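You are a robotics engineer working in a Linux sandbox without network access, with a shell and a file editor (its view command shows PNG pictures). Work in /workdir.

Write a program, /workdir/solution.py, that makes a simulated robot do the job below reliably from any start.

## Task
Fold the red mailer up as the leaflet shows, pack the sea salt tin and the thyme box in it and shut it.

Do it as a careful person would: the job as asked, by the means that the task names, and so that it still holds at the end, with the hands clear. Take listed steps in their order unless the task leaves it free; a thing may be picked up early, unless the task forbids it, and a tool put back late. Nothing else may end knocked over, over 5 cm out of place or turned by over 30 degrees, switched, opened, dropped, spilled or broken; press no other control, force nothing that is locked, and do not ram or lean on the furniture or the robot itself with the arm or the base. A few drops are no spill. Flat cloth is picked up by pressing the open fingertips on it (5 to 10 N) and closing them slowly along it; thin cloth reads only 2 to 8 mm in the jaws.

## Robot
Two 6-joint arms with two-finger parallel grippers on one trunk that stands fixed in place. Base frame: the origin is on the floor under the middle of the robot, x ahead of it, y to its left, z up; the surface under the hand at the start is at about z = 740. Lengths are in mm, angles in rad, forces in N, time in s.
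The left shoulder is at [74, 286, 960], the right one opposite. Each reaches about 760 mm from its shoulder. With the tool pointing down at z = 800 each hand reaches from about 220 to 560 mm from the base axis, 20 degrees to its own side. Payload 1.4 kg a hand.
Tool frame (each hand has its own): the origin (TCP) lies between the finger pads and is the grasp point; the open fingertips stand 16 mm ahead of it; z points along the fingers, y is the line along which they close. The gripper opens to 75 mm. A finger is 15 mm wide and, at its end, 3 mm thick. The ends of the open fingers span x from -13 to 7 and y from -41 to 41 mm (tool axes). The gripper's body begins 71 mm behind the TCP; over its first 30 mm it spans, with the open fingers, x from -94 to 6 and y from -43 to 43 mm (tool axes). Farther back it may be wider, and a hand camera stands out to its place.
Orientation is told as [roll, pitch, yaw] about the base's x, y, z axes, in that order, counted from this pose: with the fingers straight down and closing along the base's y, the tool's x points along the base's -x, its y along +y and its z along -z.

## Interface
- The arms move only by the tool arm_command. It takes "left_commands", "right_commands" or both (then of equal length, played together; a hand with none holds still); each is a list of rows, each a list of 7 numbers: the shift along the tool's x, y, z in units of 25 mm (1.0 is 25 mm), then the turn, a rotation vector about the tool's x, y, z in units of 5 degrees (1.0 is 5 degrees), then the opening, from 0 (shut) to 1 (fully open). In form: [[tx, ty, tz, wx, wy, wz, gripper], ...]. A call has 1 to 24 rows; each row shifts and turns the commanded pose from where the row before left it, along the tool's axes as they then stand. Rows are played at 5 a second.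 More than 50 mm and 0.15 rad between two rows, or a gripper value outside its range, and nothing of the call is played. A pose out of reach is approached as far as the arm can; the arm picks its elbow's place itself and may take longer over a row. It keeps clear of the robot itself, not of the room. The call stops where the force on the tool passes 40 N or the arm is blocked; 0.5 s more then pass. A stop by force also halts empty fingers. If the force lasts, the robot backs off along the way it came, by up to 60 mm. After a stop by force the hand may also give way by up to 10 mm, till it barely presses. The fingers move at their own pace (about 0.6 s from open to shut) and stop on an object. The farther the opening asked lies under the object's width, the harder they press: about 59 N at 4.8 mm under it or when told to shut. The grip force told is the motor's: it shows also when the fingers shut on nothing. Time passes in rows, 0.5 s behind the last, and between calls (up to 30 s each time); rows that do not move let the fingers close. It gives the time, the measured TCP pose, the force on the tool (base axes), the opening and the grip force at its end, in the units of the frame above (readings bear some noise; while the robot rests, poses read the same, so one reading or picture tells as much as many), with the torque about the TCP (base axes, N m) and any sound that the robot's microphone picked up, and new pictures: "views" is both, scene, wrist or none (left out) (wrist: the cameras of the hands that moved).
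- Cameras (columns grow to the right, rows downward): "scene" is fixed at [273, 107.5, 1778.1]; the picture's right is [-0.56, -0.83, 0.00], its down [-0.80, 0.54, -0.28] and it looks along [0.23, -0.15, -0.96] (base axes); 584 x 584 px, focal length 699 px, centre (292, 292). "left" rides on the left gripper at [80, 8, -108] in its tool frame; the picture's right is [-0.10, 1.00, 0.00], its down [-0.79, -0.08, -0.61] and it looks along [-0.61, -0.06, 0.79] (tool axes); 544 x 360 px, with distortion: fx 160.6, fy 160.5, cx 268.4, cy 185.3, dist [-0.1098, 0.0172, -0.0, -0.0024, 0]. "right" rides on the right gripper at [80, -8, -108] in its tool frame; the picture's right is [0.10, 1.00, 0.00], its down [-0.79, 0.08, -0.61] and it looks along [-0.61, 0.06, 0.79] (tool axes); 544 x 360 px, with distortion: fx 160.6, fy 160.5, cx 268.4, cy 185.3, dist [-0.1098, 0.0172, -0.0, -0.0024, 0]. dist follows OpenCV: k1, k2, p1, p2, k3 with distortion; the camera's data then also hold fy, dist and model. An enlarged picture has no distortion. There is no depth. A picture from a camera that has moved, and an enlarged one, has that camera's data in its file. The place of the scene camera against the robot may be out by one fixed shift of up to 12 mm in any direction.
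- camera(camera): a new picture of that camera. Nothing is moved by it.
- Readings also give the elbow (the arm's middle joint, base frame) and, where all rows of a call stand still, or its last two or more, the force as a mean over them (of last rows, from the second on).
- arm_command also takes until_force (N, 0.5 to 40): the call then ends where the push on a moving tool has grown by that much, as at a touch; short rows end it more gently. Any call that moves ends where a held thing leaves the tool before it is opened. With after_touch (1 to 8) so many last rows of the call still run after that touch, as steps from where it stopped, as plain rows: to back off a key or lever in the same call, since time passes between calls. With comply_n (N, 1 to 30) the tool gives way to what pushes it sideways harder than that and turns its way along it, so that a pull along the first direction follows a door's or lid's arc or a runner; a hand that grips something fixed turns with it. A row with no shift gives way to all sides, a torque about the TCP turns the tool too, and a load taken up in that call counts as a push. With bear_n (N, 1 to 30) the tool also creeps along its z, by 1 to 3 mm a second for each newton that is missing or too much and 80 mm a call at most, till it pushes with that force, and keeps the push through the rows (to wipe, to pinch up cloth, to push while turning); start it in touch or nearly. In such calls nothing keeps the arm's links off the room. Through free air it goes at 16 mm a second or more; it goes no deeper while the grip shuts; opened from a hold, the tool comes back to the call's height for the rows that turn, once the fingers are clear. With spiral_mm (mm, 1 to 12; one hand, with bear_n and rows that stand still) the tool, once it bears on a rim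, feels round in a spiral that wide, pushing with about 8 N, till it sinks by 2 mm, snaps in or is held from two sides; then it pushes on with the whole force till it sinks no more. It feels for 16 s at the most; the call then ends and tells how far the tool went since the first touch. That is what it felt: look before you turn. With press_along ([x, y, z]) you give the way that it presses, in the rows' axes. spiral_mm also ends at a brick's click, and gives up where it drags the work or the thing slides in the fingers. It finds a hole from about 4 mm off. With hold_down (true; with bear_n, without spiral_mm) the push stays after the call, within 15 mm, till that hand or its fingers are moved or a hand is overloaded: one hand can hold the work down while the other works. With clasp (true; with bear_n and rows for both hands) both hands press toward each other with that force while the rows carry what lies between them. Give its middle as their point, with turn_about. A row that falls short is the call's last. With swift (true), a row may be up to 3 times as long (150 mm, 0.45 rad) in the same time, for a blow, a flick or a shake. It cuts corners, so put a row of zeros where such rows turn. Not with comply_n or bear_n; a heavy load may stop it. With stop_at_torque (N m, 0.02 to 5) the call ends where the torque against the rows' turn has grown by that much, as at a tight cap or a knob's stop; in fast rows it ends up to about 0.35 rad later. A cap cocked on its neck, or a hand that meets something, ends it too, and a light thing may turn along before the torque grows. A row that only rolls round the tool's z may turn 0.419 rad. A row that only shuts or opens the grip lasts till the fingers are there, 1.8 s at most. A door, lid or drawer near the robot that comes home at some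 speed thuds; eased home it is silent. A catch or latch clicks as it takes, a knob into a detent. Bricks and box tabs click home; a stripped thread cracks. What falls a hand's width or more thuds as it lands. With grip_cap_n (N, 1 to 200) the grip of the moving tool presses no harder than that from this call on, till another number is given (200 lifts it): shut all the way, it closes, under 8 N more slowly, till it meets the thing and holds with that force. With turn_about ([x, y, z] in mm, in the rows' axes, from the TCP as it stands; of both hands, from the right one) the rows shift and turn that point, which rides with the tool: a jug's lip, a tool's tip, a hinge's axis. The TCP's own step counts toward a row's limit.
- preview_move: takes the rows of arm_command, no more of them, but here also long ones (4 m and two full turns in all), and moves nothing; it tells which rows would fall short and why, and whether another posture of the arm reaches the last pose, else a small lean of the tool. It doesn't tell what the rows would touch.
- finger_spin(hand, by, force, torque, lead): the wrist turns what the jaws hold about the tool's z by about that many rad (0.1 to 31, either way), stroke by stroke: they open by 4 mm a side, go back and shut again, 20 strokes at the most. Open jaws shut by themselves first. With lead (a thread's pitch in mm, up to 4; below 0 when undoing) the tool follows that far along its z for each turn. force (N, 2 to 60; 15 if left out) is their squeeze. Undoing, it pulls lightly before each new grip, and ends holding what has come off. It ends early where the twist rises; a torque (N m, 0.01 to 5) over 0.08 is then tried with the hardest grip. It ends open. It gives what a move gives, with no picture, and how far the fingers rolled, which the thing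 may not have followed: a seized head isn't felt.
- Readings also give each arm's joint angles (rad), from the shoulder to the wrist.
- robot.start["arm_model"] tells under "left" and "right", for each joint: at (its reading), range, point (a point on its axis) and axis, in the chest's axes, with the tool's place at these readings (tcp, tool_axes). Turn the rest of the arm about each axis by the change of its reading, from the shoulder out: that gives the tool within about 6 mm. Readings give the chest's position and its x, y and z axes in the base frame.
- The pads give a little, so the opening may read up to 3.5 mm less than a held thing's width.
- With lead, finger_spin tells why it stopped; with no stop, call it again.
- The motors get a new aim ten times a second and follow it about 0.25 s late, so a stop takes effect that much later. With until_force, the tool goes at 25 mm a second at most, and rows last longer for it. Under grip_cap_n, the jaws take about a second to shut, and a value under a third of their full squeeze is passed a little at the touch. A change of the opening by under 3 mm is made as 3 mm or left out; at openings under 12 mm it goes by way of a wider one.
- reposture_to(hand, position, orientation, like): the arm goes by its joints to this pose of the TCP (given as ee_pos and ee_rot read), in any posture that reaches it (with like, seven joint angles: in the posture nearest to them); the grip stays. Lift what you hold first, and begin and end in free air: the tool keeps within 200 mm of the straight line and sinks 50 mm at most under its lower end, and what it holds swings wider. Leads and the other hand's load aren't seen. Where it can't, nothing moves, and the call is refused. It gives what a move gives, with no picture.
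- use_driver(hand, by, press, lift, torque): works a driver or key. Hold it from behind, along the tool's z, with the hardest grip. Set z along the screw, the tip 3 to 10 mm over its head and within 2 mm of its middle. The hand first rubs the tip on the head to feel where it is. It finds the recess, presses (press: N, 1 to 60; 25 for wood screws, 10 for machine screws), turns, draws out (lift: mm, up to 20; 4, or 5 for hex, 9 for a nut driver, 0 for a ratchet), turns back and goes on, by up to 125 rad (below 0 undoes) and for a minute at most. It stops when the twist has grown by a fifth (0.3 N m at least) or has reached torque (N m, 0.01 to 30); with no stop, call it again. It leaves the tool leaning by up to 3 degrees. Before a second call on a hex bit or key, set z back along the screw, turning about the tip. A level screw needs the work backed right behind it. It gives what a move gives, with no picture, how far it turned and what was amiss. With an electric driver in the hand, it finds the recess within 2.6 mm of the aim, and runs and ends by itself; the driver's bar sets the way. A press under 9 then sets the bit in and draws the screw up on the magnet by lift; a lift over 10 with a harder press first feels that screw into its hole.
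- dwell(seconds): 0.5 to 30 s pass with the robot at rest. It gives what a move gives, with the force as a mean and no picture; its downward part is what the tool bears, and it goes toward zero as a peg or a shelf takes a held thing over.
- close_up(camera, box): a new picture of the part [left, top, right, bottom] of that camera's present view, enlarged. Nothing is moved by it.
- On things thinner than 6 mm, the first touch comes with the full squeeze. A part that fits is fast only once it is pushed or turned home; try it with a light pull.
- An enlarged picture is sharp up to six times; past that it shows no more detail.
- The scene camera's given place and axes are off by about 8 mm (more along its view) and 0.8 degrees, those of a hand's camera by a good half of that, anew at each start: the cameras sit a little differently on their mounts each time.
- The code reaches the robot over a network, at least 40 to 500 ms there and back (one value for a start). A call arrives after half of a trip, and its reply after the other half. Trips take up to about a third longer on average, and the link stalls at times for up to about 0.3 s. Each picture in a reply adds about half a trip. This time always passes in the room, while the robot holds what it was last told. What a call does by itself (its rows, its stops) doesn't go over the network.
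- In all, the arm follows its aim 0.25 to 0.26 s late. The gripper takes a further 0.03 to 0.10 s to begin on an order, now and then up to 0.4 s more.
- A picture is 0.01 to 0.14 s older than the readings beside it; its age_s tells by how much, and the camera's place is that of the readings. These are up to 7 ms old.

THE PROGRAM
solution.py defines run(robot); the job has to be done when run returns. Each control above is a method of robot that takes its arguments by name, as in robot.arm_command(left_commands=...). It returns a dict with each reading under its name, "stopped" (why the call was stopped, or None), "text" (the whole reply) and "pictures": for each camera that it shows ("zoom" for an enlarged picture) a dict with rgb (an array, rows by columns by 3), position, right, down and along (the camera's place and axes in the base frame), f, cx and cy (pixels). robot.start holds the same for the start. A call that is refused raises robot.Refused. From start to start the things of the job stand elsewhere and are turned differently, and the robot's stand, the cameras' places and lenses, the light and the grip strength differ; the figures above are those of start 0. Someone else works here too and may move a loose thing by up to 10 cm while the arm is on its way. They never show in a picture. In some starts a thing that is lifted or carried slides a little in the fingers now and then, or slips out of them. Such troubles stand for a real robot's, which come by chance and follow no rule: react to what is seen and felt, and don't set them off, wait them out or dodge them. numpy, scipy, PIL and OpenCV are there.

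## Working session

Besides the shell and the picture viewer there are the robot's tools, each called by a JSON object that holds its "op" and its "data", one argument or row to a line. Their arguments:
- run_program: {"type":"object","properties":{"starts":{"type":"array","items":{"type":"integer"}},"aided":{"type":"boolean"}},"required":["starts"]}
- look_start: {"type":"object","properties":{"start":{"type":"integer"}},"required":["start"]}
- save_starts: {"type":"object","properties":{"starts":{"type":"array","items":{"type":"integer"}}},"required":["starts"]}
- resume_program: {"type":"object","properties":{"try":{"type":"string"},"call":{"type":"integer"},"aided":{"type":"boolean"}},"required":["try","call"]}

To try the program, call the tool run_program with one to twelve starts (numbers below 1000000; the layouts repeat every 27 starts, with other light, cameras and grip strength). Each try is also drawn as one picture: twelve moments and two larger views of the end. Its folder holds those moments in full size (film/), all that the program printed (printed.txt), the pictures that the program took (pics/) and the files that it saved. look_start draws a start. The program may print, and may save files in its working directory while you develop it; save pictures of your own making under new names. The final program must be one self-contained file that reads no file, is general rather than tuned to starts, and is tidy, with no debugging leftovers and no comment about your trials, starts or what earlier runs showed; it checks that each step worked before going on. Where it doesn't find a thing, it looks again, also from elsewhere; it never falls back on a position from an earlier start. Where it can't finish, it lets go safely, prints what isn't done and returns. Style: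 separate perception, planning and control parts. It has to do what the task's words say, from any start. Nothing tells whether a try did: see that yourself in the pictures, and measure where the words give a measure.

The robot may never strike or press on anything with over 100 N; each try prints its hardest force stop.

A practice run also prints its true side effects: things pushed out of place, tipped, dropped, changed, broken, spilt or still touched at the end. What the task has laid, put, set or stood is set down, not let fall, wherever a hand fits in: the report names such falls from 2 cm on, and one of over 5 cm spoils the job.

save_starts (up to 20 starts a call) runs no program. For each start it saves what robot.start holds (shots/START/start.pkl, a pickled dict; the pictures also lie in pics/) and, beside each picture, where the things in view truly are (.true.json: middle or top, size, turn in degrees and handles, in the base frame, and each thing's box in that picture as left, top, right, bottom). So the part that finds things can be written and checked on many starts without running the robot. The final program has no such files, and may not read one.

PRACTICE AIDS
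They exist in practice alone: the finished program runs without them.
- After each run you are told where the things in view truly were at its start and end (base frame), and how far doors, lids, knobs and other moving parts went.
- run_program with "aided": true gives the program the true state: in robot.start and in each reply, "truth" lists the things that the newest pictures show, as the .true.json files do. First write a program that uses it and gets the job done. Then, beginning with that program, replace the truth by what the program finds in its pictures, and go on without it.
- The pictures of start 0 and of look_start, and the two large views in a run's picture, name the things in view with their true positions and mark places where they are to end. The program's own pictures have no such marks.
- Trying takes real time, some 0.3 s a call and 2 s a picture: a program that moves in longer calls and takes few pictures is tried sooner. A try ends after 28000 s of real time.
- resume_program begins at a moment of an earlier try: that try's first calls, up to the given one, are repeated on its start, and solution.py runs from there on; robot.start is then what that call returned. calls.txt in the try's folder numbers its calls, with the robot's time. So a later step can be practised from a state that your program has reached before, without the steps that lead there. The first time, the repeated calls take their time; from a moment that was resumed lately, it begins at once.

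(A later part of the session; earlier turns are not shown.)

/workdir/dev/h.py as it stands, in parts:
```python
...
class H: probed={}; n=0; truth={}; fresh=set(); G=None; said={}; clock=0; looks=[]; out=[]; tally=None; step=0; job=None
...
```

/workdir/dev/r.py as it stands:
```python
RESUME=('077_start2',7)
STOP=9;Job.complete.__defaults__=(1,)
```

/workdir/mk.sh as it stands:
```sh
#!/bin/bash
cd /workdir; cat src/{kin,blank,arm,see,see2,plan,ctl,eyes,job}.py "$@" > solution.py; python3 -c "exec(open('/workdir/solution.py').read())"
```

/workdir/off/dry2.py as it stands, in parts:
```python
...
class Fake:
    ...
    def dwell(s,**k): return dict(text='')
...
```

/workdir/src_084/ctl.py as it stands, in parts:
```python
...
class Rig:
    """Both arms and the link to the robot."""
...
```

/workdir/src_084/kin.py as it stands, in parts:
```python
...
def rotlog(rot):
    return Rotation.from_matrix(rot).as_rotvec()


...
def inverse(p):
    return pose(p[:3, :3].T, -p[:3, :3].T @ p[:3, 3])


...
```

```bash
cd /workdir && cat src/ctl.py && cat src/kin.py
```

```text
# ---------------------------------------------------------------- control

SLIP = re.compile(r'row (\d+).*left the tool')
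SHORT = re.compile(r'(left|right) hand out of reach.*?short by (\d+)')


class Trouble(Exception):
    """Something did not go as planned."""


def steps_between(a, b, length, angle):
    return int(max(np.linalg.norm(a[:3, 3] - b[:3, 3]) / length,
                   np.linalg.norm(rotlog(a[:3, :3].T @ b[:3, :3])) / angle)) + 1


def pace(a, b, count):
    """The shares of a move at which its rows end: even, but shorter as the hand comes down to the counter."""
    top, bottom = apply(a, TIP)[2] - COUNTER, apply(b, TIP)[2] - COUNTER
    shares = [0.0]
    while shares[-1] < 1 - 1e-6:
        height = top + (bottom - top) * shares[-1]
        shares.append(shares[-1] + min(1 / count, max(4, height / 4) / max(top - bottom, 1)))
    return np.array(shares[1:]) / shares[-1]


def within_limits(poses, plan):
    """The plan with each step that is too long for one row cut up."""
    out = []
    for step in plan:
        count = max(steps_between(a, b, 47, 0.145) for a, (b, _) in zip(poses, step))
        out += [[(blend(a, b, k / count), gap) for a, (b, gap) in zip(poses, step)] for k in range(1, count)] + [step]
        poses = [b for b, _ in step]
    return out


class Arm:
    """Turns true poses and forces of one hand into rows, making up for the joints' friction and softness."""

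    def __init__(self, side, start):
        self.side = side
        self.model = ArmModel(side, start)
        self.rows = []
        self.sense = np.zeros(6)
        self.force, self.at = np.zeros(3), TIP
        self.gap = STROKE
        self.read(start)
        self.restart()

    def read(self, reply):
        self.reading = read_pose(reply, self.side)
        self.motors = self.model.kin.solve(self.reading)[0]
        self.width = reply[self.side + '_finger_gap']
        self.felt = np.array(reply[self.side + '_wrist_force'])

    def restart(self):
        """Go on from the measured pose, as the robot does after a stop."""
        self.command = self.reading
        self.sense, self.trim, self.force = np.zeros(6), np.zeros(6), np.zeros(3)
        self.aim = self.pose

    def give_up(self):
        """Go on from as far as the arm has got, as the robot does when rows fall short."""
        self.aim, self.trim = self.pose, np.zeros(6)
        order = self.model.order(self.model.joints(self.aim)[0], self.sense, self.force, self.at)
        self.command = self.model.kin.forward(order)

    @property
    def pose(self):
        return self.model.true_pose(self.motors, self.sense, self.force, self.at)

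    def to(self, goal=None, gap=None, force=(0, 0, 0), at=TIP, step=30.0, rows=1):
        """Queue a straight move; gap and force change evenly along it, or at once if it is to have no rows."""
        goal = self.aim if goal is None else goal
        gap = self.gap if gap is None else gap
        force, at = np.asarray(force, float), np.asarray(at, float)
        if self.model.shortfall(goal, at) > 45:
            raise Trouble('a pose is out of reach')
        last = self.model.nearest(self.aim, self.at)
        for share in pace(self.aim, goal, max(rows, steps_between(self.aim, goal, step, 0.11))) if rows else ():
            q = self.model.nearest(blend(self.aim, goal, share, at), at)
            self.sense = np.clip(self.sense + (q - last) * 700, -1, 1)
            self.trim = self.trim * np.exp(-np.abs(q - last).max() / 0.3)
            last = q
            order = self.model.order(q + self.trim, self.sense, self.force + (force - self.force) * share,
                                     self.at + (at - self.at) * share)
            self.queue(self.model.off_the_stand(order), self.gap + (gap - self.gap) * share)
        self.aim, self.gap, self.force, self.at = goal, gap, force, at
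        return self

    def queue(self, command, gap):
        self.rows.append((command, gap))

    def row(self, command, gap):
        """The robot's row from the pose last asked for to the next."""
        change = inverse(self.command) @ command
        self.command = command
        return [*(change[:3, 3] / 25).tolist(), *(np.degrees(rotlog(change[:3, :3])) / 5).tolist(),
                float(np.clip(gap / STROKE, 0, 1))]

    def miss(self):
        """How far the tool's working point is from its aim."""
        return apply(self.pose, self.at) - apply(self.aim, self.at)

    def correct(self, gain=0.8):
        """Queue a row that takes up what the joints lack of the aim."""
        q = self.model.nearest(self.aim, self.at)
        lack = q - self.model.joints(self.pose)[0]
        turning = (lack * self.sense < 0.7 * np.abs(lack)) & (np.abs(lack) > 0.004)
        self.sense = np.where(turning, 0.85 * np.sign(lack), self.sense)
        self.trim = self.trim + lack * np.where(turning, 0.4 * gain, gain)
        return self.to(force=self.force, at=self.at)


class Rig:
    """Both arms and the link to the robot."""

    def __init__(self, robot):
        self.robot = robot
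        self.arms = {-1: Arm('left', robot.start), 1: Arm('right', robot.start)}
        self.clicks = 0

    def play(self, **options):
        """Send the queued moves of both arms together."""
        busy = [arm for arm in self.arms.values() if arm.rows]
        count = max((len(arm.rows) for arm in busy), default=0)
        plan = [[arm.rows[min(k, len(arm.rows) - 1)] for arm in busy] for k in range(count)]
        for arm in busy:
            arm.rows = []
        while plan:
            plan = within_limits([arm.command for arm in busy], plan)
            rows = {arm.side + '_commands': [arm.row(*step[n]) for step in plan[:24]] for n, arm in enumerate(busy)}
            reply = self.ask('arm_command', **rows, **options)
            if short := {side for side, lack in SHORT.findall(reply['text']) if int(lack) > 6}:
                for arm in busy:
                    if arm.side in short:
                        arm.give_up()
                raise Trouble('a pose was not reached')
            if slip := SLIP.search(reply['stopped'] or ''):
                self.take_up([arm for arm in self.arms.values() if arm not in busy])
            plan = plan[min(int(slip[1]), len(plan) - 1) if slip else 24:]

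    def take_up(self, idle):
        """A stop lets both arms go slack: those that stood still push again as they did."""
        for arm in self.arms.values():
            arm.rows = [(mix(arm.reading, arm.command, k / 4), arm.gap) for k in range(1, 5) if arm in idle]
            arm.command = arm.reading
        self.play()

    def ask(self, control, **arguments):
        """Call one of the robot's controls, and note the readings and sounds that come back."""
        try:
            reply = getattr(self.robot, control)(**arguments)
        except self.robot.Refused as refusal:
            raise Trouble(refusal) from None
        self.clicks += sum(line.count('click') for line in reply['text'].splitlines() if line.startswith('heard'))
        for arm in self.arms.values():
            if arm.side + '_ee_pos' in reply:
                arm.read(reply)
        if reply.get('stopped') and not SLIP.search(reply['stopped']):
            for arm in self.arms.values():
                arm.restart()
            raise Trouble(reply['stopped'])
        return reply

    def settle(self, *arms, within=1.5, tries=4):
        """Play, then correct until the hands are at their aims."""
        self.play()
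        for _ in range(tries):
            off = [arm.correct() for arm in arms if np.linalg.norm(arm.miss()) > within]
            if not off:
                break
            self.play()
import collections
import contextlib
import functools
import itertools
import re

import cv2
import numpy as np
from scipy.spatial import ConvexHull
from scipy.spatial.transform import Rotation

# ---------------------------------------------------------------- geometry

X, Y, Z = np.eye(3)


def unit(v):
    v = np.asarray(v, float)
    return v / np.sqrt((v * v).sum(-1, keepdims=True) + 1e-18)


def sincos(degrees):
    return np.sin(np.radians(degrees)), np.cos(np.radians(degrees))


def rotvec(v):
    """Rotation matrix of a rotation vector."""
    x, y, z = v
    angle = np.sqrt(x * x + y * y + z * z)
    if angle < 1e-12:
        return np.eye(3)
    k = np.array([[0, -z, y], [z, 0, -x], [-y, x, 0]]) / angle
    return np.eye(3) + np.sin(angle) * k + (1 - np.cos(angle)) * k @ k


def rotlog(rot):
    return Rotation.from_matrix(rot).as_rotvec()


def turn(axis, degrees):
    return rotvec(unit(axis) * np.radians(degrees))


def pose(rot=None, pos=(0, 0, 0)):
    out = np.eye(4)
    if rot is not None:
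        out[:3, :3] = rot
    out[:3, 3] = pos
    return out


def shift(vector):
    return pose(None, vector)


def inverse(p):
    return pose(p[:3, :3].T, -p[:3, :3].T @ p[:3, 3])


def apply(p, points):
    return np.asarray(points, float) @ p[:3, :3].T + p[:3, 3]


def about(point, rot):
    """The pose that turns space by rot about a point."""
    point = np.asarray(point, float)
    return pose(rot, point - rot @ point)


def corners(low, high):
    return np.array(list(itertools.product(*zip(low, high))), float)


TOOL_DOWN = np.diag([-1.0, 1.0, -1.0])


def read_pose(reply, side):
    rot = Rotation.from_euler('xyz', reply[side + '_ee_rot']).as_matrix() @ TOOL_DOWN
    return pose(rot, reply[side + '_ee_pos'])


class Kinematics:
    """Forward and closed-form inverse kinematics of one arm."""

    USED = [0, 1, 3, 4, 5, 6]

    def __init__(self, model, chest):
        self.at = np.array(model['at'])[self.USED]
        self.range = np.array(model['range'])[self.USED]
        self.points = np.array(model['point'])[self.USED] + chest
        self.axes = np.array(model['axis'])[self.USED]
        self.tool = pose(Rotation.from_matrix(np.array(model['tool_axes']).T).as_matrix(),
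                         np.array(model['tcp']) + chest)
        upright = np.array([0, 0, 0, 0, np.pi / 2, 0])
        self.tool, self.points, self.axes = self.chain(upright)
        self.at = upright
        base, shoulder, elbow, pitch, yaw, roll = self.points
        self.base = np.array([base[0], base[1], shoulder[2]])
        self.offset = shoulder[0] - base[0]
        self.upper = np.linalg.norm(elbow - shoulder)
        self.fore = np.linalg.norm(pitch - elbow)
        self.crook = np.arctan2(pitch[0] - elbow[0], pitch[2] - elbow[2])
        self.link = yaw[2] - pitch[2]
        self.wrist = apply(inverse(self.tool), [roll[0], roll[1], yaw[2]])

    def chain(self, q):
        """Tool pose, and each joint's point and axis, at joint angles q."""
        total, points, axes = np.eye(4), [], []
        for point, axis, change in zip(self.points, self.axes, q - self.at):
            points.append(apply(total, point))
            axes.append(total[:3, :3] @ axis)
            total = total @ about(point, rotvec(unit(axis) * change))
        return total @ self.tool, np.array(points), np.array(axes)

    def forward(self, q):
        return self.chain(q)[0]

    def solve(self, tool):
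        """Joint angles for a tool pose, and the least room (rad) left to any limit."""
        wrist = apply(tool, self.wrist) - self.base
        heading = np.arctan2(wrist[1], wrist[0])
        radial = np.array([np.cos(heading), np.sin(heading), 0])
        across = np.array([-radial[1], radial[0], 0])
        along = tool[:3, 2]
        pitch = np.arctan2(along @ radial, along[2]) % (2 * np.pi)
        out = np.hypot(wrist[0], wrist[1]) - self.offset - self.link * np.sin(pitch)
        up = wrist[2] - self.link * np.cos(pitch)
        cosine = (out ** 2 + up ** 2 - self.upper ** 2 - self.fore ** 2) / (2 * self.upper * self.fore)
        bend = np.arccos(np.clip(cosine, -1, 1))
        q = np.zeros(6)
        q[0] = heading * np.sign(self.axes[0][2])
        q[1] = np.arctan2(out, up) - np.arctan2(self.fore * np.sin(bend), self.upper + self.fore * np.cos(bend))
        q[2] = bend - self.crook
        q[3] = pitch - q[1] - q[2]
        q[4] = np.pi / 2 - np.arcsin(np.clip(along @ across, -1, 1)) * np.sign(self.axes[4][0])
        rest = self.forward(q)[:3, :3].T @ tool[:3, :3]
        q[5] = np.arctan2(rest[1, 0], rest[0, 0]) * np.sign(self.axes[5][2])
        room = min((q - self.range[:, 0]).min(), (self.range[:, 1] - q).min(), bend if cosine < 1 else 1 - cosine)
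        return q, room
```

```bash
cd /workdir && ./lg.py 084_start40 108 122 full | cut -c1-700 | head -80
```

```text
109 L raise_front:7 s97 l93 r96 @388,-3,-114 e0,0,0
110 raise_front:10 l m-2,0,1 g32 F-3,-3,5
111 raise_front:11 l m3,6,7 g2 F2,0,-5
112 raise_front:12 l m-4,14,8 g3 F2,-6,10
113 raise_front:13
114 raise_front:14 l m3,-6,6 g2 F-1,6,0
115 raise_front:14 l m3,4,5 g2 F-2,-1,6
116 raise_front:14 l m3,4,5 g2 F0,-2,8
117 raise_front:14 l m3,5,5 g2 F0,-2,8
118 raise_front:15 l m33,9,-47 g15 F0,0,0 left hand out of reach, approached as far as the arm can: row 1 (row 1: the arm can't take that pose from this posture; short by 0 mm and 0.105 rad)
119 raise_front:16 l m23,11,-73 g3 F5,-6,3 r m1,-4,-3 g0 F-4,8,-1
122 LOST raise_front:16 s0 l0 r0 @916,29,-114 e460,-66,-98 T13 ft=82(120) Ro=-0(9) Lfe=0(-9) Rfe=-2(-12) Rbe=-1(6)
```

```bash
cd /workdir && ls runs/084_start40 && sed -n 112,122p runs/084_start40/calls.txt | cut -c1-900; grep -n "^11[3-9] " runs/084_start40/log.txt | cut -c1-900; cat dev/h.py; grep -n "def front_moves" -A32 src/plan.py
```

```text
calls.txt
film
film.png
log.txt
looks.pkl
pics
printed.txt
solution.py
start.pkl
state_0.pkl
state_1.pkl
state_2.pkl
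state_3.pkl
state_4.pkl
state_5.pkl
state_6.pkl
112 182.1 s arm_command
113 194.7 s dwell
114 198.1 s arm_command
115 198.9 s arm_command
116 199.7 s arm_command
117 200.5 s arm_command
118 202.3 s arm_command
119 206.8 s arm_command
120 206.9 s close_up
121 207.1 s close_up
122 207.2 s close_up


import pickle,sys,time,traceback,glob,os
np.set_printoptions(precision=1,suppress=True,linewidth=200)
RESUME=None; STOP=99; PROBE=(); CAMS=('scene',)
SH={k:(k[0]+k[-1] if isinstance(k,str) else 'LR'[k[1]>0]+''.join(w[0] for w in k[0].split('_'))) for k in HINGES}
TN={k:'red mailer '+({'front':'front wall','back':'back wall','lid':'lid','tuck':'tuck flap'}[k] if isinstance(k,str) else ('left ','right ')[k[1]>0]+{'outer':'outer wall','top':'wall top','inner':'inner wall','front_ear':'front ear','back_ear':'back ear','wing':'lid wing'}[k[0]]) for k in HINGES}
class H: probed={}; n=0; truth={}; fresh=set(); G=None; said={}; clock=0; looks=[]; out=[]; tally=None; step=0; job=None
def log(*a): print('[%d %.0f]'%(H.n,H.clock),*a,file=open('log.txt','a'))
def say(t): H.out.append(t); log('##',t)
def where_():
    f=sys._getframe(1); o=[]
    while f:
        if f.f_code.co_name in Job.__dict__ or f.f_code.co_name in('pick','hold_front','hold_tuck','slide','withdraw','search'): o.append('%s:%d'%(f.f_code.co_name,f.f_lineno-f.f_code.co_firstlineno))
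        f=f.f_back
    return o[0] if o else ''
def true_pose(name,turned=0):
    t=H.truth[name]; return H.G@place(*t['centre'][:2],t['yaw']+turned)
_ask=Rig.ask
def ask(s,c,**k):
    H.n+=1
    try: r=_ask(s,c,**k)
    except Trouble as t: log('  ',where_(),'STOP',str(t)[:100]); raise
    H.clock=r.get('clock',H.clock)
    for t in r.get('truth',[]): H.truth[t['name']]=t; H.fresh.add(t['name'])
    for p in r.get('pictures',{}).values(): p['call']=H.n
    if c in('arm_command','dwell'):
        ex=[l[:160] for l in r['text'].split('\n') if not l.startswith(('left_','right_','chest','clock','left joints','right joints','stops so'))]
        R=footing(H.job.state)[:3,:3].T
        log('  ',where_(),*['%s m%d,%d,%d g%.0f F%d,%d,%d'%(a.side[0],*(R@a.miss()).round(),a.width,*(R@a.felt).round()) for a in s.arms.values() if a.side+'_commands' in k],*ex)
        if H.step in PROBE and H.truth and not any(a.rows for a in s.arms.values()):
            M=footing(H.job.state); [H.job.eyes.view(n,apply(M,corners((-170,-90,0),(170,90,170)))) for n in CAMS]; o=[]
            for k in HINGES:
                t=H.truth.get(TN[k],{}).get('now',0)
                if abs(t-H.probed.get(k,0))>1.9: H.probed[k]=t; o.append('%s%.0f'%(SH[k],t))
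            E=spot_of(inverse(M)@true_pose('red mailer'))
            log('P',*o,'@%.0f,%.0f,%.0f'%tuple(E.values()) if max(map(abs,E.values()))>3.5 else '','T%d'%H.truth['red mailer']['tilt'] if H.truth['red mailer']['tilt']>1 else '')
    return r
Rig.ask=ask
def dump(v): return dict(name=v.name,lens={k:x for k,x in v.lens.items() if k!='rgb'},clear=cv2.imencode('.png',v.clear.astype('u1'))[1],pose=v.locate()[0],slack=v.slack)
_fit=fit_mailer
def fit_mailer(*a): r=_fit(*a); H.tally=r[1]; H.fitted=r[0]; return r
_track=track_mailer
def track_mailer(views,last,expected,*a):
    r=_track(views,last,expected,*a); st=H.fitted; T=None
    s=' '.join('%s%d/%d'%(v.name[0],*t) for v,t in zip(views,H.tally))+' @%.0f,%.0f,%.0f t%.0f'%(st['x'],st['y'],st['yaw'],st['tip'])
    if H.truth:
        E=spot_of(inverse(true_pose('red mailer'))@footing(st)); s+=' e%.1f,%.1f,%.1f T%d'%(E['x'],E['y'],E['yaw'],H.truth['red mailer']['tilt'])
        T={k:H.truth[TN[k]]['now'] for k in HINGES if TN[k] in H.fresh}|spot_of(true_pose('red mailer'))|{'tip':H.truth['red mailer']['tilt']}
    for k in HINGES:
        t=(T or {}).get(k,np.nan)
        if k in expected or abs(t-st[k])>4 or abs(st[k]-last[k])>4 or abs(t-H.said.get(k,0))>4: s+=' %s=%.0f(%.0f)'%(SH[k],st[k],t); H.said[k]=t if t==t else st[k]
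    log('LOOK' if r else 'LOST',where_(),s.replace('(nan)','')); H.fresh=set()
    H.looks.append(dict(views=[dump(v) for v in views],last=last,expected=dict(expected),more=(dict(a[0]),*a[1:]),truth=T,where=where_(),n=H.n,got=r)); return r
_fi=fit_item
def fit_item(views,item,where,steps):
    r=_fi(views,item,where,steps); s='%.0f,%.0f,%.0f %.2f'%(*spot_of(r[0]).values(),r[1])
    D=inverse(where)@r[0]; s+=' d%s%s'%(D[:3,3],np.degrees(rotlog(D[:3,:3])))
    if item.name in H.truth:
        t=H.truth[item.name]; s+=' e%s tilt%d uv%s'%(apply(r[0],9*Z)-apply(H.G,t['centre']),t.get('tilt',0),apply(inverse(true_pose('red mailer'))@H.G,t['centre']))
    log('ITEM',where_(),item.name[:3],s); H.looks.append(dict(views=[dump(v) for v in views],item=item.side,guess=where,steps=steps,n=H.n)); return r
_cal=Eyes.calibrate
def calibrate(s,views):
    r=_cal(s,views); say('cal%.2f'%(H.tally[:,0].sum()/H.tally[:,1].sum())+('' if r else '!')); log(H.tally.T)
    if r and H.truth: t=H.truth['red mailer']; H.G=footing(r)@inverse(place(*t['centre'][:2],t['yaw'])); log('gauge',footing(r)[:2,3]-t['centre'][:2],r['yaw']-t['yaw'])
    H.looks.append(dict(views=[dump(v)|dict(args=getattr(v.locate,'args',None)) for v in views],cal=r,truth=dict(H.truth),n=H.n)); return r
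Eyes.calibrate=calibrate
def save(job):
    job.rig.play()
    pickle.dump(dict(job={k:v for k,v in job.__dict__.items() if k not in('rig','arms','eyes','bench','places','packed','holds')},bench=job.bench and (job.bench.edge,job.bench.taken),places={i.side:p for i,p in job.places.items()},packed=[i.side for i in job.packed],holds=job.holds,
      arms={k:({n:getattr(a,n) for n in('command','sense','trim','force','at','aim','gap')},a.model.errors) for k,a in job.arms.items()},scene=job.eyes.scene_errors,H=(H.n,H.truth,H.G,H.said)),open('state_%d.pkl'%H.step,'wb'))
def run(robot):
    first=0; t0=time.time()
    if RESUME:
        d=glob.glob('/workdir/runs/%s'%RESUME[0])[0]; first=RESUME[1]; S=pickle.load(open(d+'/state_%d.pkl'%first,'rb'))
        robot.start.update(pickle.load(open(d+'/start.pkl','rb')))
    pickle.dump(dict(robot.start),open('start.pkl','wb')); H.job=job=Job(robot)
    if RESUME:
        job.__dict__.update(S['job']); job.bench=Bench(*S['bench']); job.places={ITEMS[s>0]:p for s,p in S['places'].items()}; job.packed={ITEMS[s>0] for s in S['packed']}; job.holds=S['holds']; job.eyes.scene_errors[:]=S['scene']; H.n,H.truth,H.G,H.said=S['H']
        for k,a in job.arms.items(): a.__dict__.update(S['arms'][k][0]); e=S['arms'][k][1]; a.model.errors[:]=e if len(e)==30 else np.insert(e,21,[0,0,0])
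        job.rig.ask('dwell',seconds=.5); globals().get('PATCH',id)(job)
    try:
        for H.step,(name,check,action) in list(enumerate(job.steps()))[first:STOP]:
            save(job); log('STEP',H.step,name); k=[0]
            def act():
                k[0]+=1
                if k[0]>1: say('%d#%d'%(H.step,k[0]))
                try: action()
                except Trouble as t:
                    tb=[f for f in traceback.extract_tb(t.__traceback__) if f.name in Job.__dict__ or f.name in('pick','hold_front','hold_tuck')]
                    say('%d!%s:%s'%(H.step,tb[-1].name if tb else '',str(t).replace('the force on the tool passed its limit','force')[:60])); raise
            job.complete(check,act)
            if H.step==0: b=job.bench; log('bench',b.edge,b.flip[:2,3])
        H.step+=1; save(job); say('DONE')
    except Trouble as t: say('FAILED %d %s'%(H.step,str(t)[:40])); job.withdraw()
    except Exception: say(traceback.format_exc()[-500:])
    pickle.dump(H.looks,open('looks.pkl','wb')); print(' | '.join(H.out),'n=%d'%H.n)
262:def front_moves(angle, swing, rest):
263-    """The left hand forks the front wall's raised edge, and folds it over while it turns the blank into reach."""
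264-    pitch, gap = 52, 32
265-    depth = np.clip((60 * sincos(angle)[0] - 6) / sincos(pitch)[0], 6, 22)
266-
267-    def hand(fold, where=np.eye(4)):
268-        grasp = pointing((-32, depth - 112.5, BOARD / 2), (*sincos(28), 0), -X)
269-        return where @ panel_poses({'front': fold})['front'] @ grasp
270-
271-    tips = apply(hand(pitch), corners((-4, -gap / 2 - 2.5, 16), (6, gap / 2 + 2.5, 16)))
272-    lowest = tips[tips[:, 2].argmin()]
273-    fork = shift((0, -108.5 - lowest[1], 2 - lowest[2])) @ hand(pitch)
274-    return {'approach': [Move(up(30, back_off(60, fork)), gap), Move(back_off(25, fork), step=15)],
275-            'fork': [Move(fork, step=6)],
276-            'grasp': [Move(gap=0, rows=0), Move(hand(pitch), force=-2 * Z, rows=4)],
277-            'fold': [Move(up(1, hand(min(fold, 151), mix(np.eye(4), swing, (fold - 50) / 80))), force=-fold / 40 * Z)
278-                     for fold in range(60, 161, 10)],
279-            'return': [Move(up(1, hand(fold, mix(swing, rest, (146 - fold) / 60)))) for fold in (125, 105, 85)],
280-            'release': [Move(gap=30, rows=2), Move(back_off(60, hand(85, rest)))]}
281-
282-
283-BACK_HOLDER = slanted((50, 69, BOARD), 45, 52)
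284-FLOOR_HOLDER = slanted((-80, -22, BOARD), 200, 34, -1)
285-
286-
287-def floor_swing(angle):
288-    """The left hand, holding the front wall, has the floor at an angle to the back wall, which lies flat."""
289-    swing = turn(X, -angle)
290-    return Move(about(HALF_DEPTH * Y, swing) @ on_front_wall(-1, 88 - 0.8 * angle), force=swing @ Z * min(3, angle / 4),
291-                step=8)
292-
293-
294-def back_push(angle, extra=0):
```

```bash
cd /workdir && grep -h "out of reach" runs/0[6-8]*/log.txt | sed 's/.*\(left\|right\) hand out of reach/\1/' | cut -c1-330 | sort | uniq -c | sort -rn | head -30; grep -l "out of reach" runs/0[6-8]*/log.txt
```

```text
      1 right, approached as far as the arm can: row 2 (row 2: the arm can't take that pose from this posture; short by 8.0 mm and 0.07 rad)
      1 right, approached as far as the arm can: row 13 (row 13: the arm can't take that pose from this posture; short by 15.0 mm and 0.035 rad)
      1 right, approached as far as the arm can: row 11 (row 11: the arm can't take that pose from this posture; short by 12.0 mm and 0.017 rad)
      1 right, approached as far as the arm can: row 1 (row 1: the arm would meet the robot's body; short by 26.0 mm and 0.017 rad)
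      1 right, approached as far as the arm can: row 1 (row 1: the arm would meet the robot's body; short by 16.0 mm and 0.017 rad)
      1 left, approached as far as the arm can: row 1 (row 1: the arm can't take that pose from this posture; short by 0.0 mm and 0.105 rad)
      1 left, approached as far as the arm can: row 1 (row 1: joint 6 at its end (1 is at the shoulder); short by 4.0 mm and 0.017 rad)
      1 left, approached as far as the arm can: row 1 (row 1: joint 6 at its end (1 is at the shoulder); short by 13.0 mm and 0.035 rad)
      1 left, approached as far as the arm can: row 1 (row 1: joint 6 at its end (1 is at the shoulder); short by 12.0 mm and 0.052 rad)
      1 left, approached as far as the arm can: row 1 (row 1: joint 6 at its end (1 is at the shoulder); short by 12.0 mm and 0.017 rad)
      1 left, approached as far as the arm can: row 1 (row 1: joint 6 at its end (1 is at the shoulder); short by 10.0 mm and 0.017 rad)
      1 [645 1328] ## FAILED 17 the sea salt tin is out of reach
      1 [636 1307] ## 17!pick:the sea salt tin is out of reach
      1 [586 1210] ## 17!pick:the sea salt tin is out of reach
      1 [578 1148] ## 18!pick:the thyme box is out of reach
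      1 [535 1112] ## 17!pick:the sea salt tin is out of reach
      1 [527 1055] ## 18!pick:the thyme box is out of reach
      1 [493 1025] ## 17!pick:the sea salt tin is out of reach
      1 [489 892] ## 18!hold_front:a pose was out of reach
      1 [477 962] ## 18!pick:the thyme box is out of reach
      1 [433 791] ## 17!pick:the sea salt tin is out of reach
      1 [422 864] ## 18!pick:the thyme box is out of reach
      1 [228 397] ## FAILED 9 a pose was out of reach
      1 [220 383] ## 9!hold_front:a pose was out of reach
      1 [209 360] ## 9!hold_front:a pose was out of reach
      1 [198 338] ## 9!hold_front:a pose was out of reach
      1 [187 316] ## 9!hold_front:a pose was out of reach
      1 [177 295] ## 9!hold_front:a pose was out of reach
runs/065_start14/log.txt
runs/065_start2/log.txt
runs/071_start25/log.txt
runs/082_start43/log.txt
runs/083_start90/log.txt
runs/084_start40/log.txt
```

```bash
cd /workdir && cp solution.py /tmp/sol_keep.py && cat > solution.py <<'E'
import numpy as np
def run(robot):
    r=robot.dwell(seconds=.5)
    print(r['text'][:700])
    print(robot.preview_move(left_commands=[[0,0,0,0,0,0,.2],[0,0,0,0,0,0,.4]])['text'])
E
python3 - <<'E'
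import pickle
s=pickle.load(open('/workdir/runs/084_start40/start.pkl','rb'))
print(s['arm_model']['left']['range'])
S=pickle.load(open('/workdir/runs/084_start40/state_6.pkl','rb'))
import numpy as np
np.set_printoptions(precision=1,suppress=True,linewidth=200)
print(S['arms'][-1][1].reshape(5,6))
E
```

```text
[[-2.58309, 3.01942], [-1.53589, 2.05949], [0.0, 0.0], [0.03491, 3.05433], [-1.53589, 1.53589], [0.03491, 3.10669], [-2.05949, 2.05949]]
[[  4.4  12.7   3.1  66.4   9.7   0.8]
 [  0.    1.1   1.7   7.5   9.4  -0. ]
 [ -3.4  -1.7  -0.4  -2.3  -2.2  -4. ]
 [  4.7  -1.1  -7.2 -10.7 -30.2  -0. ]
 [ -2.2  -1.2  -4.3   1.3   2.2   1.5]]
```

{"op": "resume_program", "data": {
  "try": "084_start40",
  "call": 117
}}

```text
start 40: the program ran to its end; ended at 202 s after 2 calls; force stops 0; side effects: kit box front is still touched; picture: runs/085_start40/film.png
truly, at the start (base frame, mm): red mailer middle [414.0, -38.0, 741.0], turned -59.0 degrees; sea salt tin middle [662.0, 226.0, 749.0], turned 129.0 degrees; red mailer inside top [418.0, -36.0, 743.0], turned -59.0 degrees; thyme box middle [504.0, -331.0, 749.0], turned -157.0 degrees; bamboo tray middle [500.0, 530.0, 750.0], turned -90.0 degrees; grooved side middle [389.0, -555.0, 764.0], turned 90.0 degrees; grooved side middle [460.0, -555.0, 764.0], turned -90.0 degrees; carved tile middle [549.0, -540.0, 748.0], turned -96.0 degrees; red mailer left inner wall middle [319.0, 122.0, 741.0], turned to 0.0 degrees (shut 90.0, open 0.0); carved tile middle [549.0, -620.0, 748.0], turned -86.0 degrees; red mailer right front ear middle [399.0, -172.0, 741.0], turned to -0.0 degrees (shut 90.0, open 0.0); red mailer left lid wing middle [505.0, 132.0, 741.0], turned to 0.0 degrees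 (shut 90.0, open 0.0); red mailer left wall top middle [336.0, 93.0, 741.0], turned to 0.0 degrees (shut 90.0, open 0.0)
truly, at the end (base frame, mm): red mailer middle [408.0, -5.0, 742.0], turned -114.0 degrees; sea salt tin middle [662.0, 226.0, 749.0], turned 129.0 degrees; red mailer inside top [412.0, -6.0, 743.0], turned -114.0 degrees; thyme box middle [504.0, -331.0, 749.0], turned -157.0 degrees; red mailer front wall middle [357.0, 18.0, 772.0], turned to 84.0 degrees (shut 90.0, open 0.0); red mailer left front ear middle [397.0, 118.0, 770.0], turned to -10.5 degrees (shut 90.0, open 0.0); red mailer left outer wall middle [456.0, 104.0, 742.0], turned to 0.7 degrees (shut 90.0, open 0.0); red mailer left wall top middle [470.0, 135.0, 742.0], turned to -0.1 degrees (shut 90.0, open 0.0); red mailer right front ear middle [310.0, -79.0, 770.0], turned to -10.5 degrees (shut 90.0, open 0.0); red mailer back wall middle [484.0, -38.0, 742.0], turned to -0.0 degrees (shut 90.0, open 0.0); red mailer left inner wall middle [482.0, 164.0, 753.0], turned to 20.8 degrees (shut 90.0, open 0.0); red mailer left back ear middle [526.0, 61.0, 742.0], turned to 1.4 degrees (shut 90.0, open 0.0); red mailer right back ear middle [439.0, -136.0, 742.0], turned to 0.2 degrees (shut 90.0, open 0.0); red mailer right inner wall middle [334.0, -173.0, 752.0], turned to 20.8 degrees (shut 90.0, open 0.0); red mailer right lid wing middle [519.0, -162.0, 742.0], turned to 0.1 degrees (shut 90.0, open 0.0); red mailer right outer wall middle [360.0, -114.0, 742.0], turned to 0.2 degrees (shut 90.0, open 0.0)
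truly, parts that move: red mailer left inner wall turns from 90 (shut) to 0 (open) degrees: 0 at the start, 0 to 48.7 on the way, 20.8 at the end; red mailer right front ear turns from 90 (shut) to 0 (open) degrees: -0 at the start, -23.6 to -0 on the way, -10.5 at the end; red mailer left lid wing turns from 90 (shut) to 0 (open) degrees: 0 at the start, 0 to 0 on the way, 0 at the end; red mailer left wall top turns from 90 (shut) to 0 (open) degrees: 0 at the start, -0.2 to 0.8 on the way, -0.1 at the end; red mailer right inner wall turns from 90 (shut) to 0 (open) degrees: 0 at the start, 0 to 47.5 on the way, 20.8 at the end; red mailer right wall top turns from 90 (shut) to 0 (open) degrees: 0 at the start, 0 to 0.3 on the way, 0 at the end; red mailer right outer wall turns from 90 (shut) to 0 (open) degrees: -0 at the start, -0.2 to 0.2 on the way, 0.2 at the end; red mailer left back ear turns from 90 (shut) to 0 (open) degrees: 0 at the start, 0 to 1.4 on the way, 1.4 at the end
clock: 201.6
left_ee_pos: [365.9, 42.7, 810.8]
left_ee_rot: [0.201, -0.524, -2.079]
left_wrist_force: [-2.0, 2.9, 9.3]
left_mean force: [-1.89, 2.1, 9.13]
left_moment: [-0.11, 0.16, -0.22]
left_finger_gap: 2.3
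left_finger_force: 50.0
left_joint angles: [0.599, 0.464, 0.0, 1.988, 0.41, 1.082, -1.356]
left_elbow: [174.0, 221.9, 1196.1]
right_ee_pos: [436.4, -236.4, 885.5]
right_ee_rot: [0.454, -0.04, -0.024]
right_wrist_force: [-3.5, 0.8, -0.8]
right_mean force: [-3.94, 0.69, -0.06]
right_moment: [-0.1, 0.02, -0.04]
right_finger_gap: 0.0
right_finger_force: 38.3
right_joint angles: [-0.024, 0.592, 0.0, 1.496, 1.016, 1.117, 0.0]
right_elbow: [226.9, -304.0, 1178.9]
chest position: [-0.2, -0.2, 
every row is in reach
```

```bash
cd /workdir && cat > solution.py <<'E'
import numpy as np
def run(robot):
    def show(r): print([l for l in r['text'].split('\n') if not l.startswith(('right','chest','left_elbow','left_mo','left_me'))])
    show(robot.arm_command(left_commands=[[0,0,0,0,0,0,.2],[0,0,0,0,0,0,.4],[0,0,-.8,0,0,0,.4]]))
    show(robot.arm_command(left_commands=[[0,0,0,0,0,0,.4],[0,0,-.8,0,0,0,.4]]))
E
```

```text
(no output)
```

{"op": "resume_program", "data": {
  "try": "084_start40",
  "call": 117
}}

```text
start 40: the program ran to its end; ended at 204 s after 2 calls; force stops 0; side effects: none; picture: runs/086_start40/film.png
truly, at the start (base frame, mm): red mailer middle [414.0, -38.0, 741.0], turned -59.0 degrees; sea salt tin middle [662.0, 226.0, 749.0], turned 129.0 degrees; red mailer inside top [418.0, -36.0, 743.0], turned -59.0 degrees; thyme box middle [504.0, -331.0, 749.0], turned -157.0 degrees; bamboo tray middle [500.0, 530.0, 750.0], turned -90.0 degrees; grooved side middle [389.0, -555.0, 764.0], turned 90.0 degrees; grooved side middle [460.0, -555.0, 764.0], turned -90.0 degrees; carved tile middle [549.0, -540.0, 748.0], turned -96.0 degrees; red mailer left inner wall middle [319.0, 122.0, 741.0], turned to 0.0 degrees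 (shut 90.0, open 0.0); carved tile middle [549.0, -620.0, 748.0], turned -86.0 degrees; red mailer right front ear middle [399.0, -172.0, 741.0], turned to -0.0 degrees (shut 90.0, open 0.0); red mailer left lid wing middle [505.0, 132.0, 741.0], turned to 0.0 degrees (shut 90.0, open 0.0); red mailer left wall top middle [336.0, 93.0, 741.0], turned to 0.0 degrees (shut 90.0, open 0.0)
truly, at the end (base frame, mm): red mailer middle [402.0, 4.0, 742.0], turned -114.0 degrees; sea salt tin middle [662.0, 226.0, 749.0], turned 129.0 degrees; red mailer inside top [405.0, 2.0, 743.0], turned -114.0 degrees; thyme box middle [504.0, -331.0, 749.0], turned -157.0 degrees; red mailer left front ear middle [386.0, 128.0, 768.0], turned to -10.5 degrees (shut 90.0, open 0.0); red mailer front wall middle [346.0, 28.0, 771.0], turned to 74.5 degrees (shut 90.0, open 0.0); red mailer left outer wall middle [450.0, 113.0, 742.0], turned to 0.2 degrees (shut 90.0, open 0.0); red mailer left wall top middle [464.0, 144.0, 742.0], turned to -0.1 degrees (shut 90.0, open 0.0); red mailer left inner wall middle [476.0, 172.0, 753.0], turned to 20.8 degrees (shut 90.0, open 0.0); red mailer right front ear middle [299.0, -68.0, 768.0], turned to -10.5 degrees (shut 90.0, open 0.0); red mailer left back ear middle [520.0, 69.0, 742.0], turned to 1.3 degrees (shut 90.0, open 0.0); red mailer back wall middle [478.0, -30.0, 742.0], turned to -0.4 degrees (shut 90.0, open 0.0); red mailer right back ear middle [432.0, -128.0, 742.0], turned to 0.2 degrees (shut 90.0, open 0.0); red mailer right lid wing middle [512.0, -154.0, 742.0], turned to 0.1 degrees (shut 90.0, open 0.0); red mailer right inner wall middle [327.0, -165.0, 752.0], turned to 20.8 degrees (shut 90.0, open 0.0); red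 mailer right outer wall middle [353.0, -105.0, 742.0], turned to 0.0 degrees (shut 90.0, open 0.0)
truly, parts that move: red mailer left inner wall turns from 90 (shut) to 0 (open) degrees: 0 at the start, 0 to 20.8 on the way, 20.8 at the end; red mailer right front ear turns from 90 (shut) to 0 (open) degrees: -0 at the start, -10.5 to -0 on the way, -10.5 at the end; red mailer left lid wing turns from 90 (shut) to 0 (open) degrees: 0 at the start, 0 to 0 on the way, 0 at the end; red mailer left wall top turns from 90 (shut) to 0 (open) degrees: 0 at the start, -0.1 to 0 on the way, -0.1 at the end; red mailer front wall turns from 90 (shut) to 0 (open) degrees: 84 at the start, 74.5 to 84 on the way, 74.5 at the end; red mailer left front ear turns from 90 (shut) to 0 (open) degrees: -10.5 at the start, -10.5 to -10.5 on the way, -10.5 at the end; red mailer left outer wall turns from 90 (shut) to 0 (open) degrees: 0.7 at the start, 0.2 to 0.7 on the way, 0.2 at the end; red mailer back wall turns from 90 (shut) to 0 (open) degrees: -0 at the start, -0.4 to -0 on the way, -0.4 at the end
['clock: 202.3', 'left_ee_pos: [366.6, 41.9, 812.9]', 'left_ee_rot: [0.208, -0.529, -2.086]', 'left_wrist_force: [-0.7, 0.1, -0.6]', 'left_finger_gap: 15.2', 'left_finger_force: 0.1', 'left_joint angles: [0.597, 0.461, 0.0, 1.986, 0.41, 1.077, -1.36]', "left hand out of reach, approached as far as the arm can: row 1 (row 1: the arm can't take that pose from this posture; short by 0.0 mm and 0.105 rad)", "left joints allow a turn about the tool's z of: [0.524, -3.491]"]
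['clock: 203.5', 'left_ee_pos: [353.7, 72.8, 793.9]', 'left_ee_rot: [0.159, -0.521, -2.044]', 'left_wrist_force: [4.8, -4.1, -2.1]', 'left_finger_gap: 30.4', 'left_finger_force: 0.5', 'left_joint angles: [0.546, 0.449, 0.0, 2.087, 0.384, 1.072, -1.4]', "left joints allow a turn about the tool's z of: [0.524, -3.665]"]
```

```bash
cd /workdir && cat > solution.py <<'E'
import numpy as np
def run(robot):
    def show(r): print(r['clock'],r['left_ee_pos'],r['left_ee_rot'],r['left_wrist_force'],r['left_moment'],r['left_finger_gap'],[l for l in r['text'].split('\n') if not l.startswith(('right','chest','left_','clock','left j'))])
    show(robot.arm_command(left_commands=[[0,0,0,0,0,0,0]]*3))
    show(robot.arm_command(left_commands=[[0,0,0,0,0,0,.2]]))
    show(robot.dwell(seconds=2))
    show(robot.arm_command(left_commands=[[0,0,0,0,0,0,.2]]*3))
    show(robot.arm_command(left_commands=[[0,0,0,0,0,0,.4]]))
    show(robot.arm_command(left_commands=[[0,0,-.04,0,0,0,.4]]))
    show(robot.arm_command(left_commands=[[0,0,-.8,0,0,0,.4]]))
    show(robot.arm_command(left_commands=[[0,0,-.8,0,0,0,.4]]))
    show(robot.arm_command(left_commands=[[0,0,-.8,0,0,0,.4]]))
E
```

```text
(no output)
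```

{"op": "resume_program", "data": {
  "try": "084_start40",
  "call": 117
}}

```text
start 40: the program ran to its end; ended at 211 s after 9 calls; force stops 0; side effects: none; picture: runs/087_start40/film.png
truly, at the start (base frame, mm): red mailer middle [414.0, -38.0, 741.0], turned -59.0 degrees; sea salt tin middle [662.0, 226.0, 749.0], turned 129.0 degrees; red mailer inside top [418.0, -36.0, 743.0], turned -59.0 degrees; thyme box middle [504.0, -331.0, 749.0], turned -157.0 degrees; bamboo tray middle [500.0, 530.0, 750.0], turned -90.0 degrees; grooved side middle [389.0, -555.0, 764.0], turned 90.0 degrees; grooved side middle [460.0, -555.0, 764.0], turned -90.0 degrees; carved tile middle [549.0, -540.0, 748.0], turned -96.0 degrees; red mailer left inner wall middle [319.0, 122.0, 741.0], turned to 0.0 degrees (shut 90.0, open 0.0); carved tile middle [549.0, -620.0, 748.0], turned -86.0 degrees; red mailer right front ear middle [399.0, -172.0, 741.0], turned to -0.0 degrees (shut 90.0, open 0.0); red mailer left lid wing middle [505.0, 132.0, 741.0], turned to 0.0 degrees (shut 90.0, open 0.0); red mailer left wall top middle [336.0, 93.0, 741.0], turned to 0.0 degrees (shut 90.0, open 0.0)
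truly, at the end (base frame, mm): red mailer middle [402.0, 1.0, 742.0], turned -113.0 degrees; sea salt tin middle [662.0, 226.0, 749.0], turned 129.0 degrees; red mailer inside top [405.0, 0.0, 743.0], turned -113.0 degrees; thyme box middle [504.0, -331.0, 749.0], turned -157.0 degrees; red mailer left front ear middle [386.0, 125.0, 769.0], turned to -10.5 degrees (shut 90.0, open 0.0); red mailer front wall middle [348.0, 24.0, 771.0], turned to 78.5 degrees (shut 90.0, open 0.0); red mailer left outer wall middle [448.0, 111.0, 742.0], turned to 0.3 degrees (shut 90.0, open 0.0); red mailer left wall top middle [461.0, 142.0, 742.0], turned to -0.1 degrees (shut 90.0, open 0.0); red mailer left inner wall middle [473.0, 171.0, 753.0], turned to 20.8 degrees (shut 90.0, open 0.0); red mailer right back ear middle [435.0, -130.0, 742.0], turned to 0.2 degrees (shut 90.0, open 0.0); red mailer left back ear middle [519.0, 69.0, 742.0], turned to 1.3 degrees (shut 90.0, open 0.0); red mailer right lid wing middle [515.0, -154.0, 742.0], turned to 0.1 degrees (shut 90.0, open 0.0); red mailer right inner wall middle [330.0, -169.0, 752.0], turned to 20.8 degrees (shut 90.0, open 0.0); red mailer right front ear middle [302.0, -74.0, 769.0], turned to -10.5 degrees (shut 90.0, open 0.0); red mailer back wall middle [478.0, -31.0, 742.0], turned to -0.2 degrees (shut 90.0, open 0.0); red mailer right wall top middle [343.0, -140.0, 742.0], turned to 0.0 degrees (shut 90.0, open 0.0)
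truly, parts that move: red mailer left inner wall turns from 90 (shut) to 0 (open) degrees: 0 at the start, 0 to 20.8 on the way, 20.8 at the end; red mailer right front ear turns from 90 (shut) to 0 (open) degrees: -0 at the start, -10.5 to -0 on the way, -10.5 at the end; red mailer left lid wing turns from 90 (shut) to 0 (open) degrees: 0 at the start, 0 to 0 on the way, 0 at the end; red mailer left wall top turns from 90 (shut) to 0 (open) degrees: 0 at the start, -0.1 to 0 on the way, -0.1 at the end; red mailer front wall turns from 90 (shut) to 0 (open) degrees: 84 at the start, 78.5 to 84 on the way, 78.5 at the end; red mailer left front ear turns from 90 (shut) to 0 (open) degrees: -10.5 at the start, -10.5 to -10.5 on the way, -10.5 at the end; red mailer left outer wall turns from 90 (shut) to 0 (open) degrees: 0.7 at the start, 0.3 to 0.7 on the way, 0.3 at the end; red mailer back wall turns from 90 (shut) to 0 (open) degrees: -0 at the start, -0.2 to -0 on the way, -0.2 at the end
201.7 [365.9, 42.7, 810.8] [0.201, -0.524, -2.079] [-2.0, 2.9, 9.3] [-0.11, 0.15, -0.22] 2.3 []
203.5 [366.6, 41.8, 812.8] [0.208, -0.529, -2.084] [-0.6, 1.1, 0.0] [-0.01, 0.03, -0.01] 15.2 ["left hand out of reach, approached as far as the arm can: row 1 (row 1: the arm can't take that pose from this posture; short by 0.0 mm and 0.105 rad)"]
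206.1 [366.6, 41.8, 812.8] [0.208, -0.529, -2.084] [0.4, 0.2, -0.4] [0.0, -0.01, 0.01] 15.2 []
207.3 [366.6, 41.8, 812.8] [0.208, -0.529, -2.084] [0.3, 0.0, -0.2] [-0.02, 0.01, 0.0] 15.2 []
208.3 [366.7, 41.8, 812.8] [0.208, -0.529, -2.084] [0.1, 0.5, 0.0] [-0.01, -0.02, -0.01] 30.4 []
209.1 [355.2, 60.3, 791.5] [0.187, -0.524, -2.063] [-0.2, -1.0, 2.5] [0.08, 0.13, 0.12] 30.4 []
209.9 [360.8, 69.9, 794.8] [0.199, -0.518, -2.065] [5.8, -4.7, -4.6] [0.0, -0.05, 0.11] 30.4 []
210.7 [360.3, 82.2, 812.6] [0.194, -0.517, -2.063] [0.4, -2.4, -3.0] [-0.01, -0.09, 0.1] 30.4 []
211.4 [357.6, 92.8, 825.3] [0.18, -0.515, -2.058] [-0.9, -0.6, -3.3] [0.06, -0.05, 0.1] 30.4 []
```

```bash
cd /workdir && cat res.sh && ./res.sh 084_start40 6 "STOP=7" && cat >> solution.py <<'E'
_ask2=Rig.ask
def ask2(s,c,**k):
    r=_ask2(s,c,**k)
    if 'left_commands' in k and H.n>110:
        a=s.arms[-1]; D=inverse(a.reading)@a.command
        print(H.n,len(k['left_commands']),np.round(k['left_commands'][-1],2).tolist(),r['left_ee_pos'],r['left_ee_rot'],'cmd-read',a.command[:3,3]-a.reading[:3,3],1000*rotlog(D[:3,:3]),'trim',1000*a.trim)
    return r
Rig.ask=ask2
E
```

```text
#!/bin/bash
# res.sh run step [python]  -> builds and prints the call to resume at
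cd /workdir; echo -e "RESUME=('$1',$2)\n$3" > dev/r.py; ./mk.sh dev/h.py dev/r.py; python3 -c "import pickle;print(pickle.load(open('runs/$1/state_$2.pkl','rb'))['H'][0])"
101
```

{"op": "resume_program", "data": {
  "try": "084_start40",
  "call": 101,
  "aided": true
}}

```text
start 40: the program ran to its end; ended at 207 s after 22 calls; force stops 0; side effects: none; picture: runs/088_start40/film.png
truly, at the start (base frame, mm): red mailer middle [414.0, -38.0, 741.0], turned -59.0 degrees; sea salt tin middle [662.0, 226.0, 749.0], turned 129.0 degrees; red mailer inside top [418.0, -36.0, 743.0], turned -59.0 degrees; thyme box middle [504.0, -331.0, 749.0], turned -157.0 degrees; bamboo tray middle [500.0, 530.0, 750.0], turned -90.0 degrees; grooved side middle [389.0, -555.0, 764.0], turned 90.0 degrees; grooved side middle [460.0, -555.0, 764.0], turned -90.0 degrees; carved tile middle [549.0, -540.0, 748.0], turned -96.0 degrees; red mailer left inner wall middle [319.0, 122.0, 741.0], turned to 0.0 degrees (shut 90.0, open 0.0); carved tile middle [549.0, -620.0, 748.0], turned -86.0 degrees; red mailer right front ear middle [399.0, -172.0, 741.0], turned to -0.0 degrees (shut 90.0, open 0.0); red mailer left lid wing middle [505.0, 132.0, 741.0], turned to 0.0 degrees (shut 90.0, open 0.0); red mailer left wall top middle [336.0, 93.0, 741.0], turned to 0.0 degrees (shut 90.0, open 0.0)
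truly, at the end (base frame, mm): red mailer middle [405.0, -4.0, 742.0], turned -114.0 degrees; sea salt tin middle [662.0, 226.0, 749.0], turned 129.0 degrees; red mailer inside top [408.0, -6.0, 743.0], turned -114.0 degrees; thyme box middle [504.0, -331.0, 749.0], turned -157.0 degrees; red mailer left inner wall middle [479.0, 164.0, 753.0], turned to 20.8 degrees (shut 90.0, open 0.0); red mailer right back ear middle [436.0, -136.0, 742.0], turned to 0.3 degrees (shut 90.0, open 0.0); red mailer left front ear middle [394.0, 118.0, 770.0], turned to -9.8 degrees (shut 90.0, open 0.0); red mailer right inner wall middle [331.0, -173.0, 753.0], turned to 20.8 degrees (shut 90.0, open 0.0); red mailer right lid wing middle [515.0, -162.0, 742.0], turned to 0.2 degrees (shut 90.0, open 0.0); red mailer left wall top middle [466.0, 136.0, 742.0], turned to -0.2 degrees (shut 90.0, open 0.0); red mailer right wall top middle [343.0, -144.0, 742.0], turned to 0.0 degrees (shut 90.0, open 0.0); red mailer left outer wall middle [453.0, 105.0, 742.0], turned to 0.7 degrees (shut 90.0, open 0.0); red mailer right outer wall middle [357.0, -113.0, 742.0], turned to 0.3 degrees (shut 90.0, open 0.0); red mailer right front ear middle [307.0, -79.0, 770.0], turned to -9.8 degrees (shut 90.0, open 0.0); red mailer left back ear middle [523.0, 62.0, 742.0], turned to 1.1 degrees (shut 90.0, open 0.0); red mailer back wall middle [481.0, -38.0, 742.0], turned to -0.0 degrees (shut 90.0, open 0.0)
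truly, parts that move: red mailer left inner wall turns from 90 (shut) to 0 (open) degrees: 0 at the start, 0 to 48.7 on the way, 20.8 at the end; red mailer right front ear turns from 90 (shut) to 0 (open) degrees: -0 at the start, -22.5 to -0 on the way, -9.8 at the end; red mailer left lid wing turns from 90 (shut) to 0 (open) degrees: 0 at the start, 0 to 0 on the way, 0 at the end; red mailer left wall top turns from 90 (shut) to 0 (open) degrees: 0 at the start, -0.2 to 0.8 on the way, -0.2 at the end; red mailer right inner wall turns from 90 (shut) to 0 (open) degrees: 0 at the start, 0 to 47.5 on the way, 20.8 at the end; red mailer right wall top turns from 90 (shut) to 0 (open) degrees: 0 at the start, 0 to 0.3 on the way, 0 at the end; red mailer right outer wall turns from 90 (shut) to 0 (open) degrees: -0 at the start, -0.3 to 0.3 on the way, 0.3 at the end; red mailer left back ear turns from 90 (shut) to 0 (open) degrees: 0 at the start, 0 to 1.1 on the way, 1.1 at the end
111 5 [-0.0, -0.03, 0.2, -0.0, -0.01, -0.01, 0.43] [317.3, 67.2, 784.6] [0.799, -0.393, -2.341] cmd-read [ 1.7 -5.1  0.8] [-18.9   2.6  -4.1] trim [-1.5 -2.6  0.3  5.2 -1.4 -0.6]
112 4 [0.03, 0.12, -0.02, 0.12, 0.04, -0.06, 0.0] [338.6, 55.2, 808.5] [0.836, -0.391, -2.367] cmd-read [ -9.7   8.1 -10.1] [ 62.9  12.2 -22.1] trim [-0.9 -1.5  0.2  3.  -0.8 -0.4]
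113 21 [0.04, 0.09, 0.02, 0.14, 0.01, -0.04, 0.0] [366.6, 31.0, 777.0] [-1.058, -0.351, -0.82] cmd-read [-12.4   7.7 -29.6] [ 18.4  33.6 -14.1] trim [-0. -0.  0.  0. -0. -0.]
115 14 [0.09, -0.02, -0.11, -0.57, 0.07, 1.03, 0.0] [360.9, 43.7, 811.9] [0.162, -0.536, -2.041] cmd-read [6.3 0.7 2.8] [-36.9  29.8  59.7] trim [-0. -0.  0.  0. -0. -0.]
116 1 [0.49, -0.32, 0.55, 0.34, 0.26, 0.01, 0.0] [363.7, 42.5, 810.6] [0.194, -0.529, -2.087] cmd-read [  1.2   7.3 -15.2] [ 1.6 53.  20. ] trim [ -0.7   2.5   6.7 -17.8  16.1 -18.2]
117 1 [0.16, -0.11, 0.06, 0.02, 0.18, -0.47, 0.0] [363.9, 42.6, 810.2] [0.195, -0.527, -2.087] cmd-read [  0.3  10.7 -18.4] [  3.   66.6 -21.6] trim [ -1.4   9.8   8.1 -21.1  30.8 -14. ]
118 1 [0.15, -0.06, 0.05, 0.02, 0.16, -0.22, 0.0] [363.8, 42.7, 810.0] [0.19, -0.529, -2.079] cmd-read [  0.4  13.6 -21.3] [  3.4  81.3 -33.9] trim [ -2.5  16.6   8.8 -22.5  43.7   1.8]
119 5 [-0.07, 0.08, -1.23, 0.01, -0.06, 0.02, 0.4] [385.1, 76.4, 861.9] [0.217, -0.491, -2.056] cmd-read [-5.5  1.6  7.2] [ 10.7 -17.6  14.8] trim [ -1.2   7.9   4.2 -10.7  20.7   0.9]
120 19 [-0.11, 0.3, -0.2, -0.12, -0.01, -1.25, 0.0] [432.0, 238.3, 888.9] [-0.429, -0.068, 0.012] cmd-read [ 1.3  3.9 -4.2] [-13.5  15.  -28.3] trim [-0.   0.1  0.  -0.1  0.2  0. ]
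DONE n=123
```

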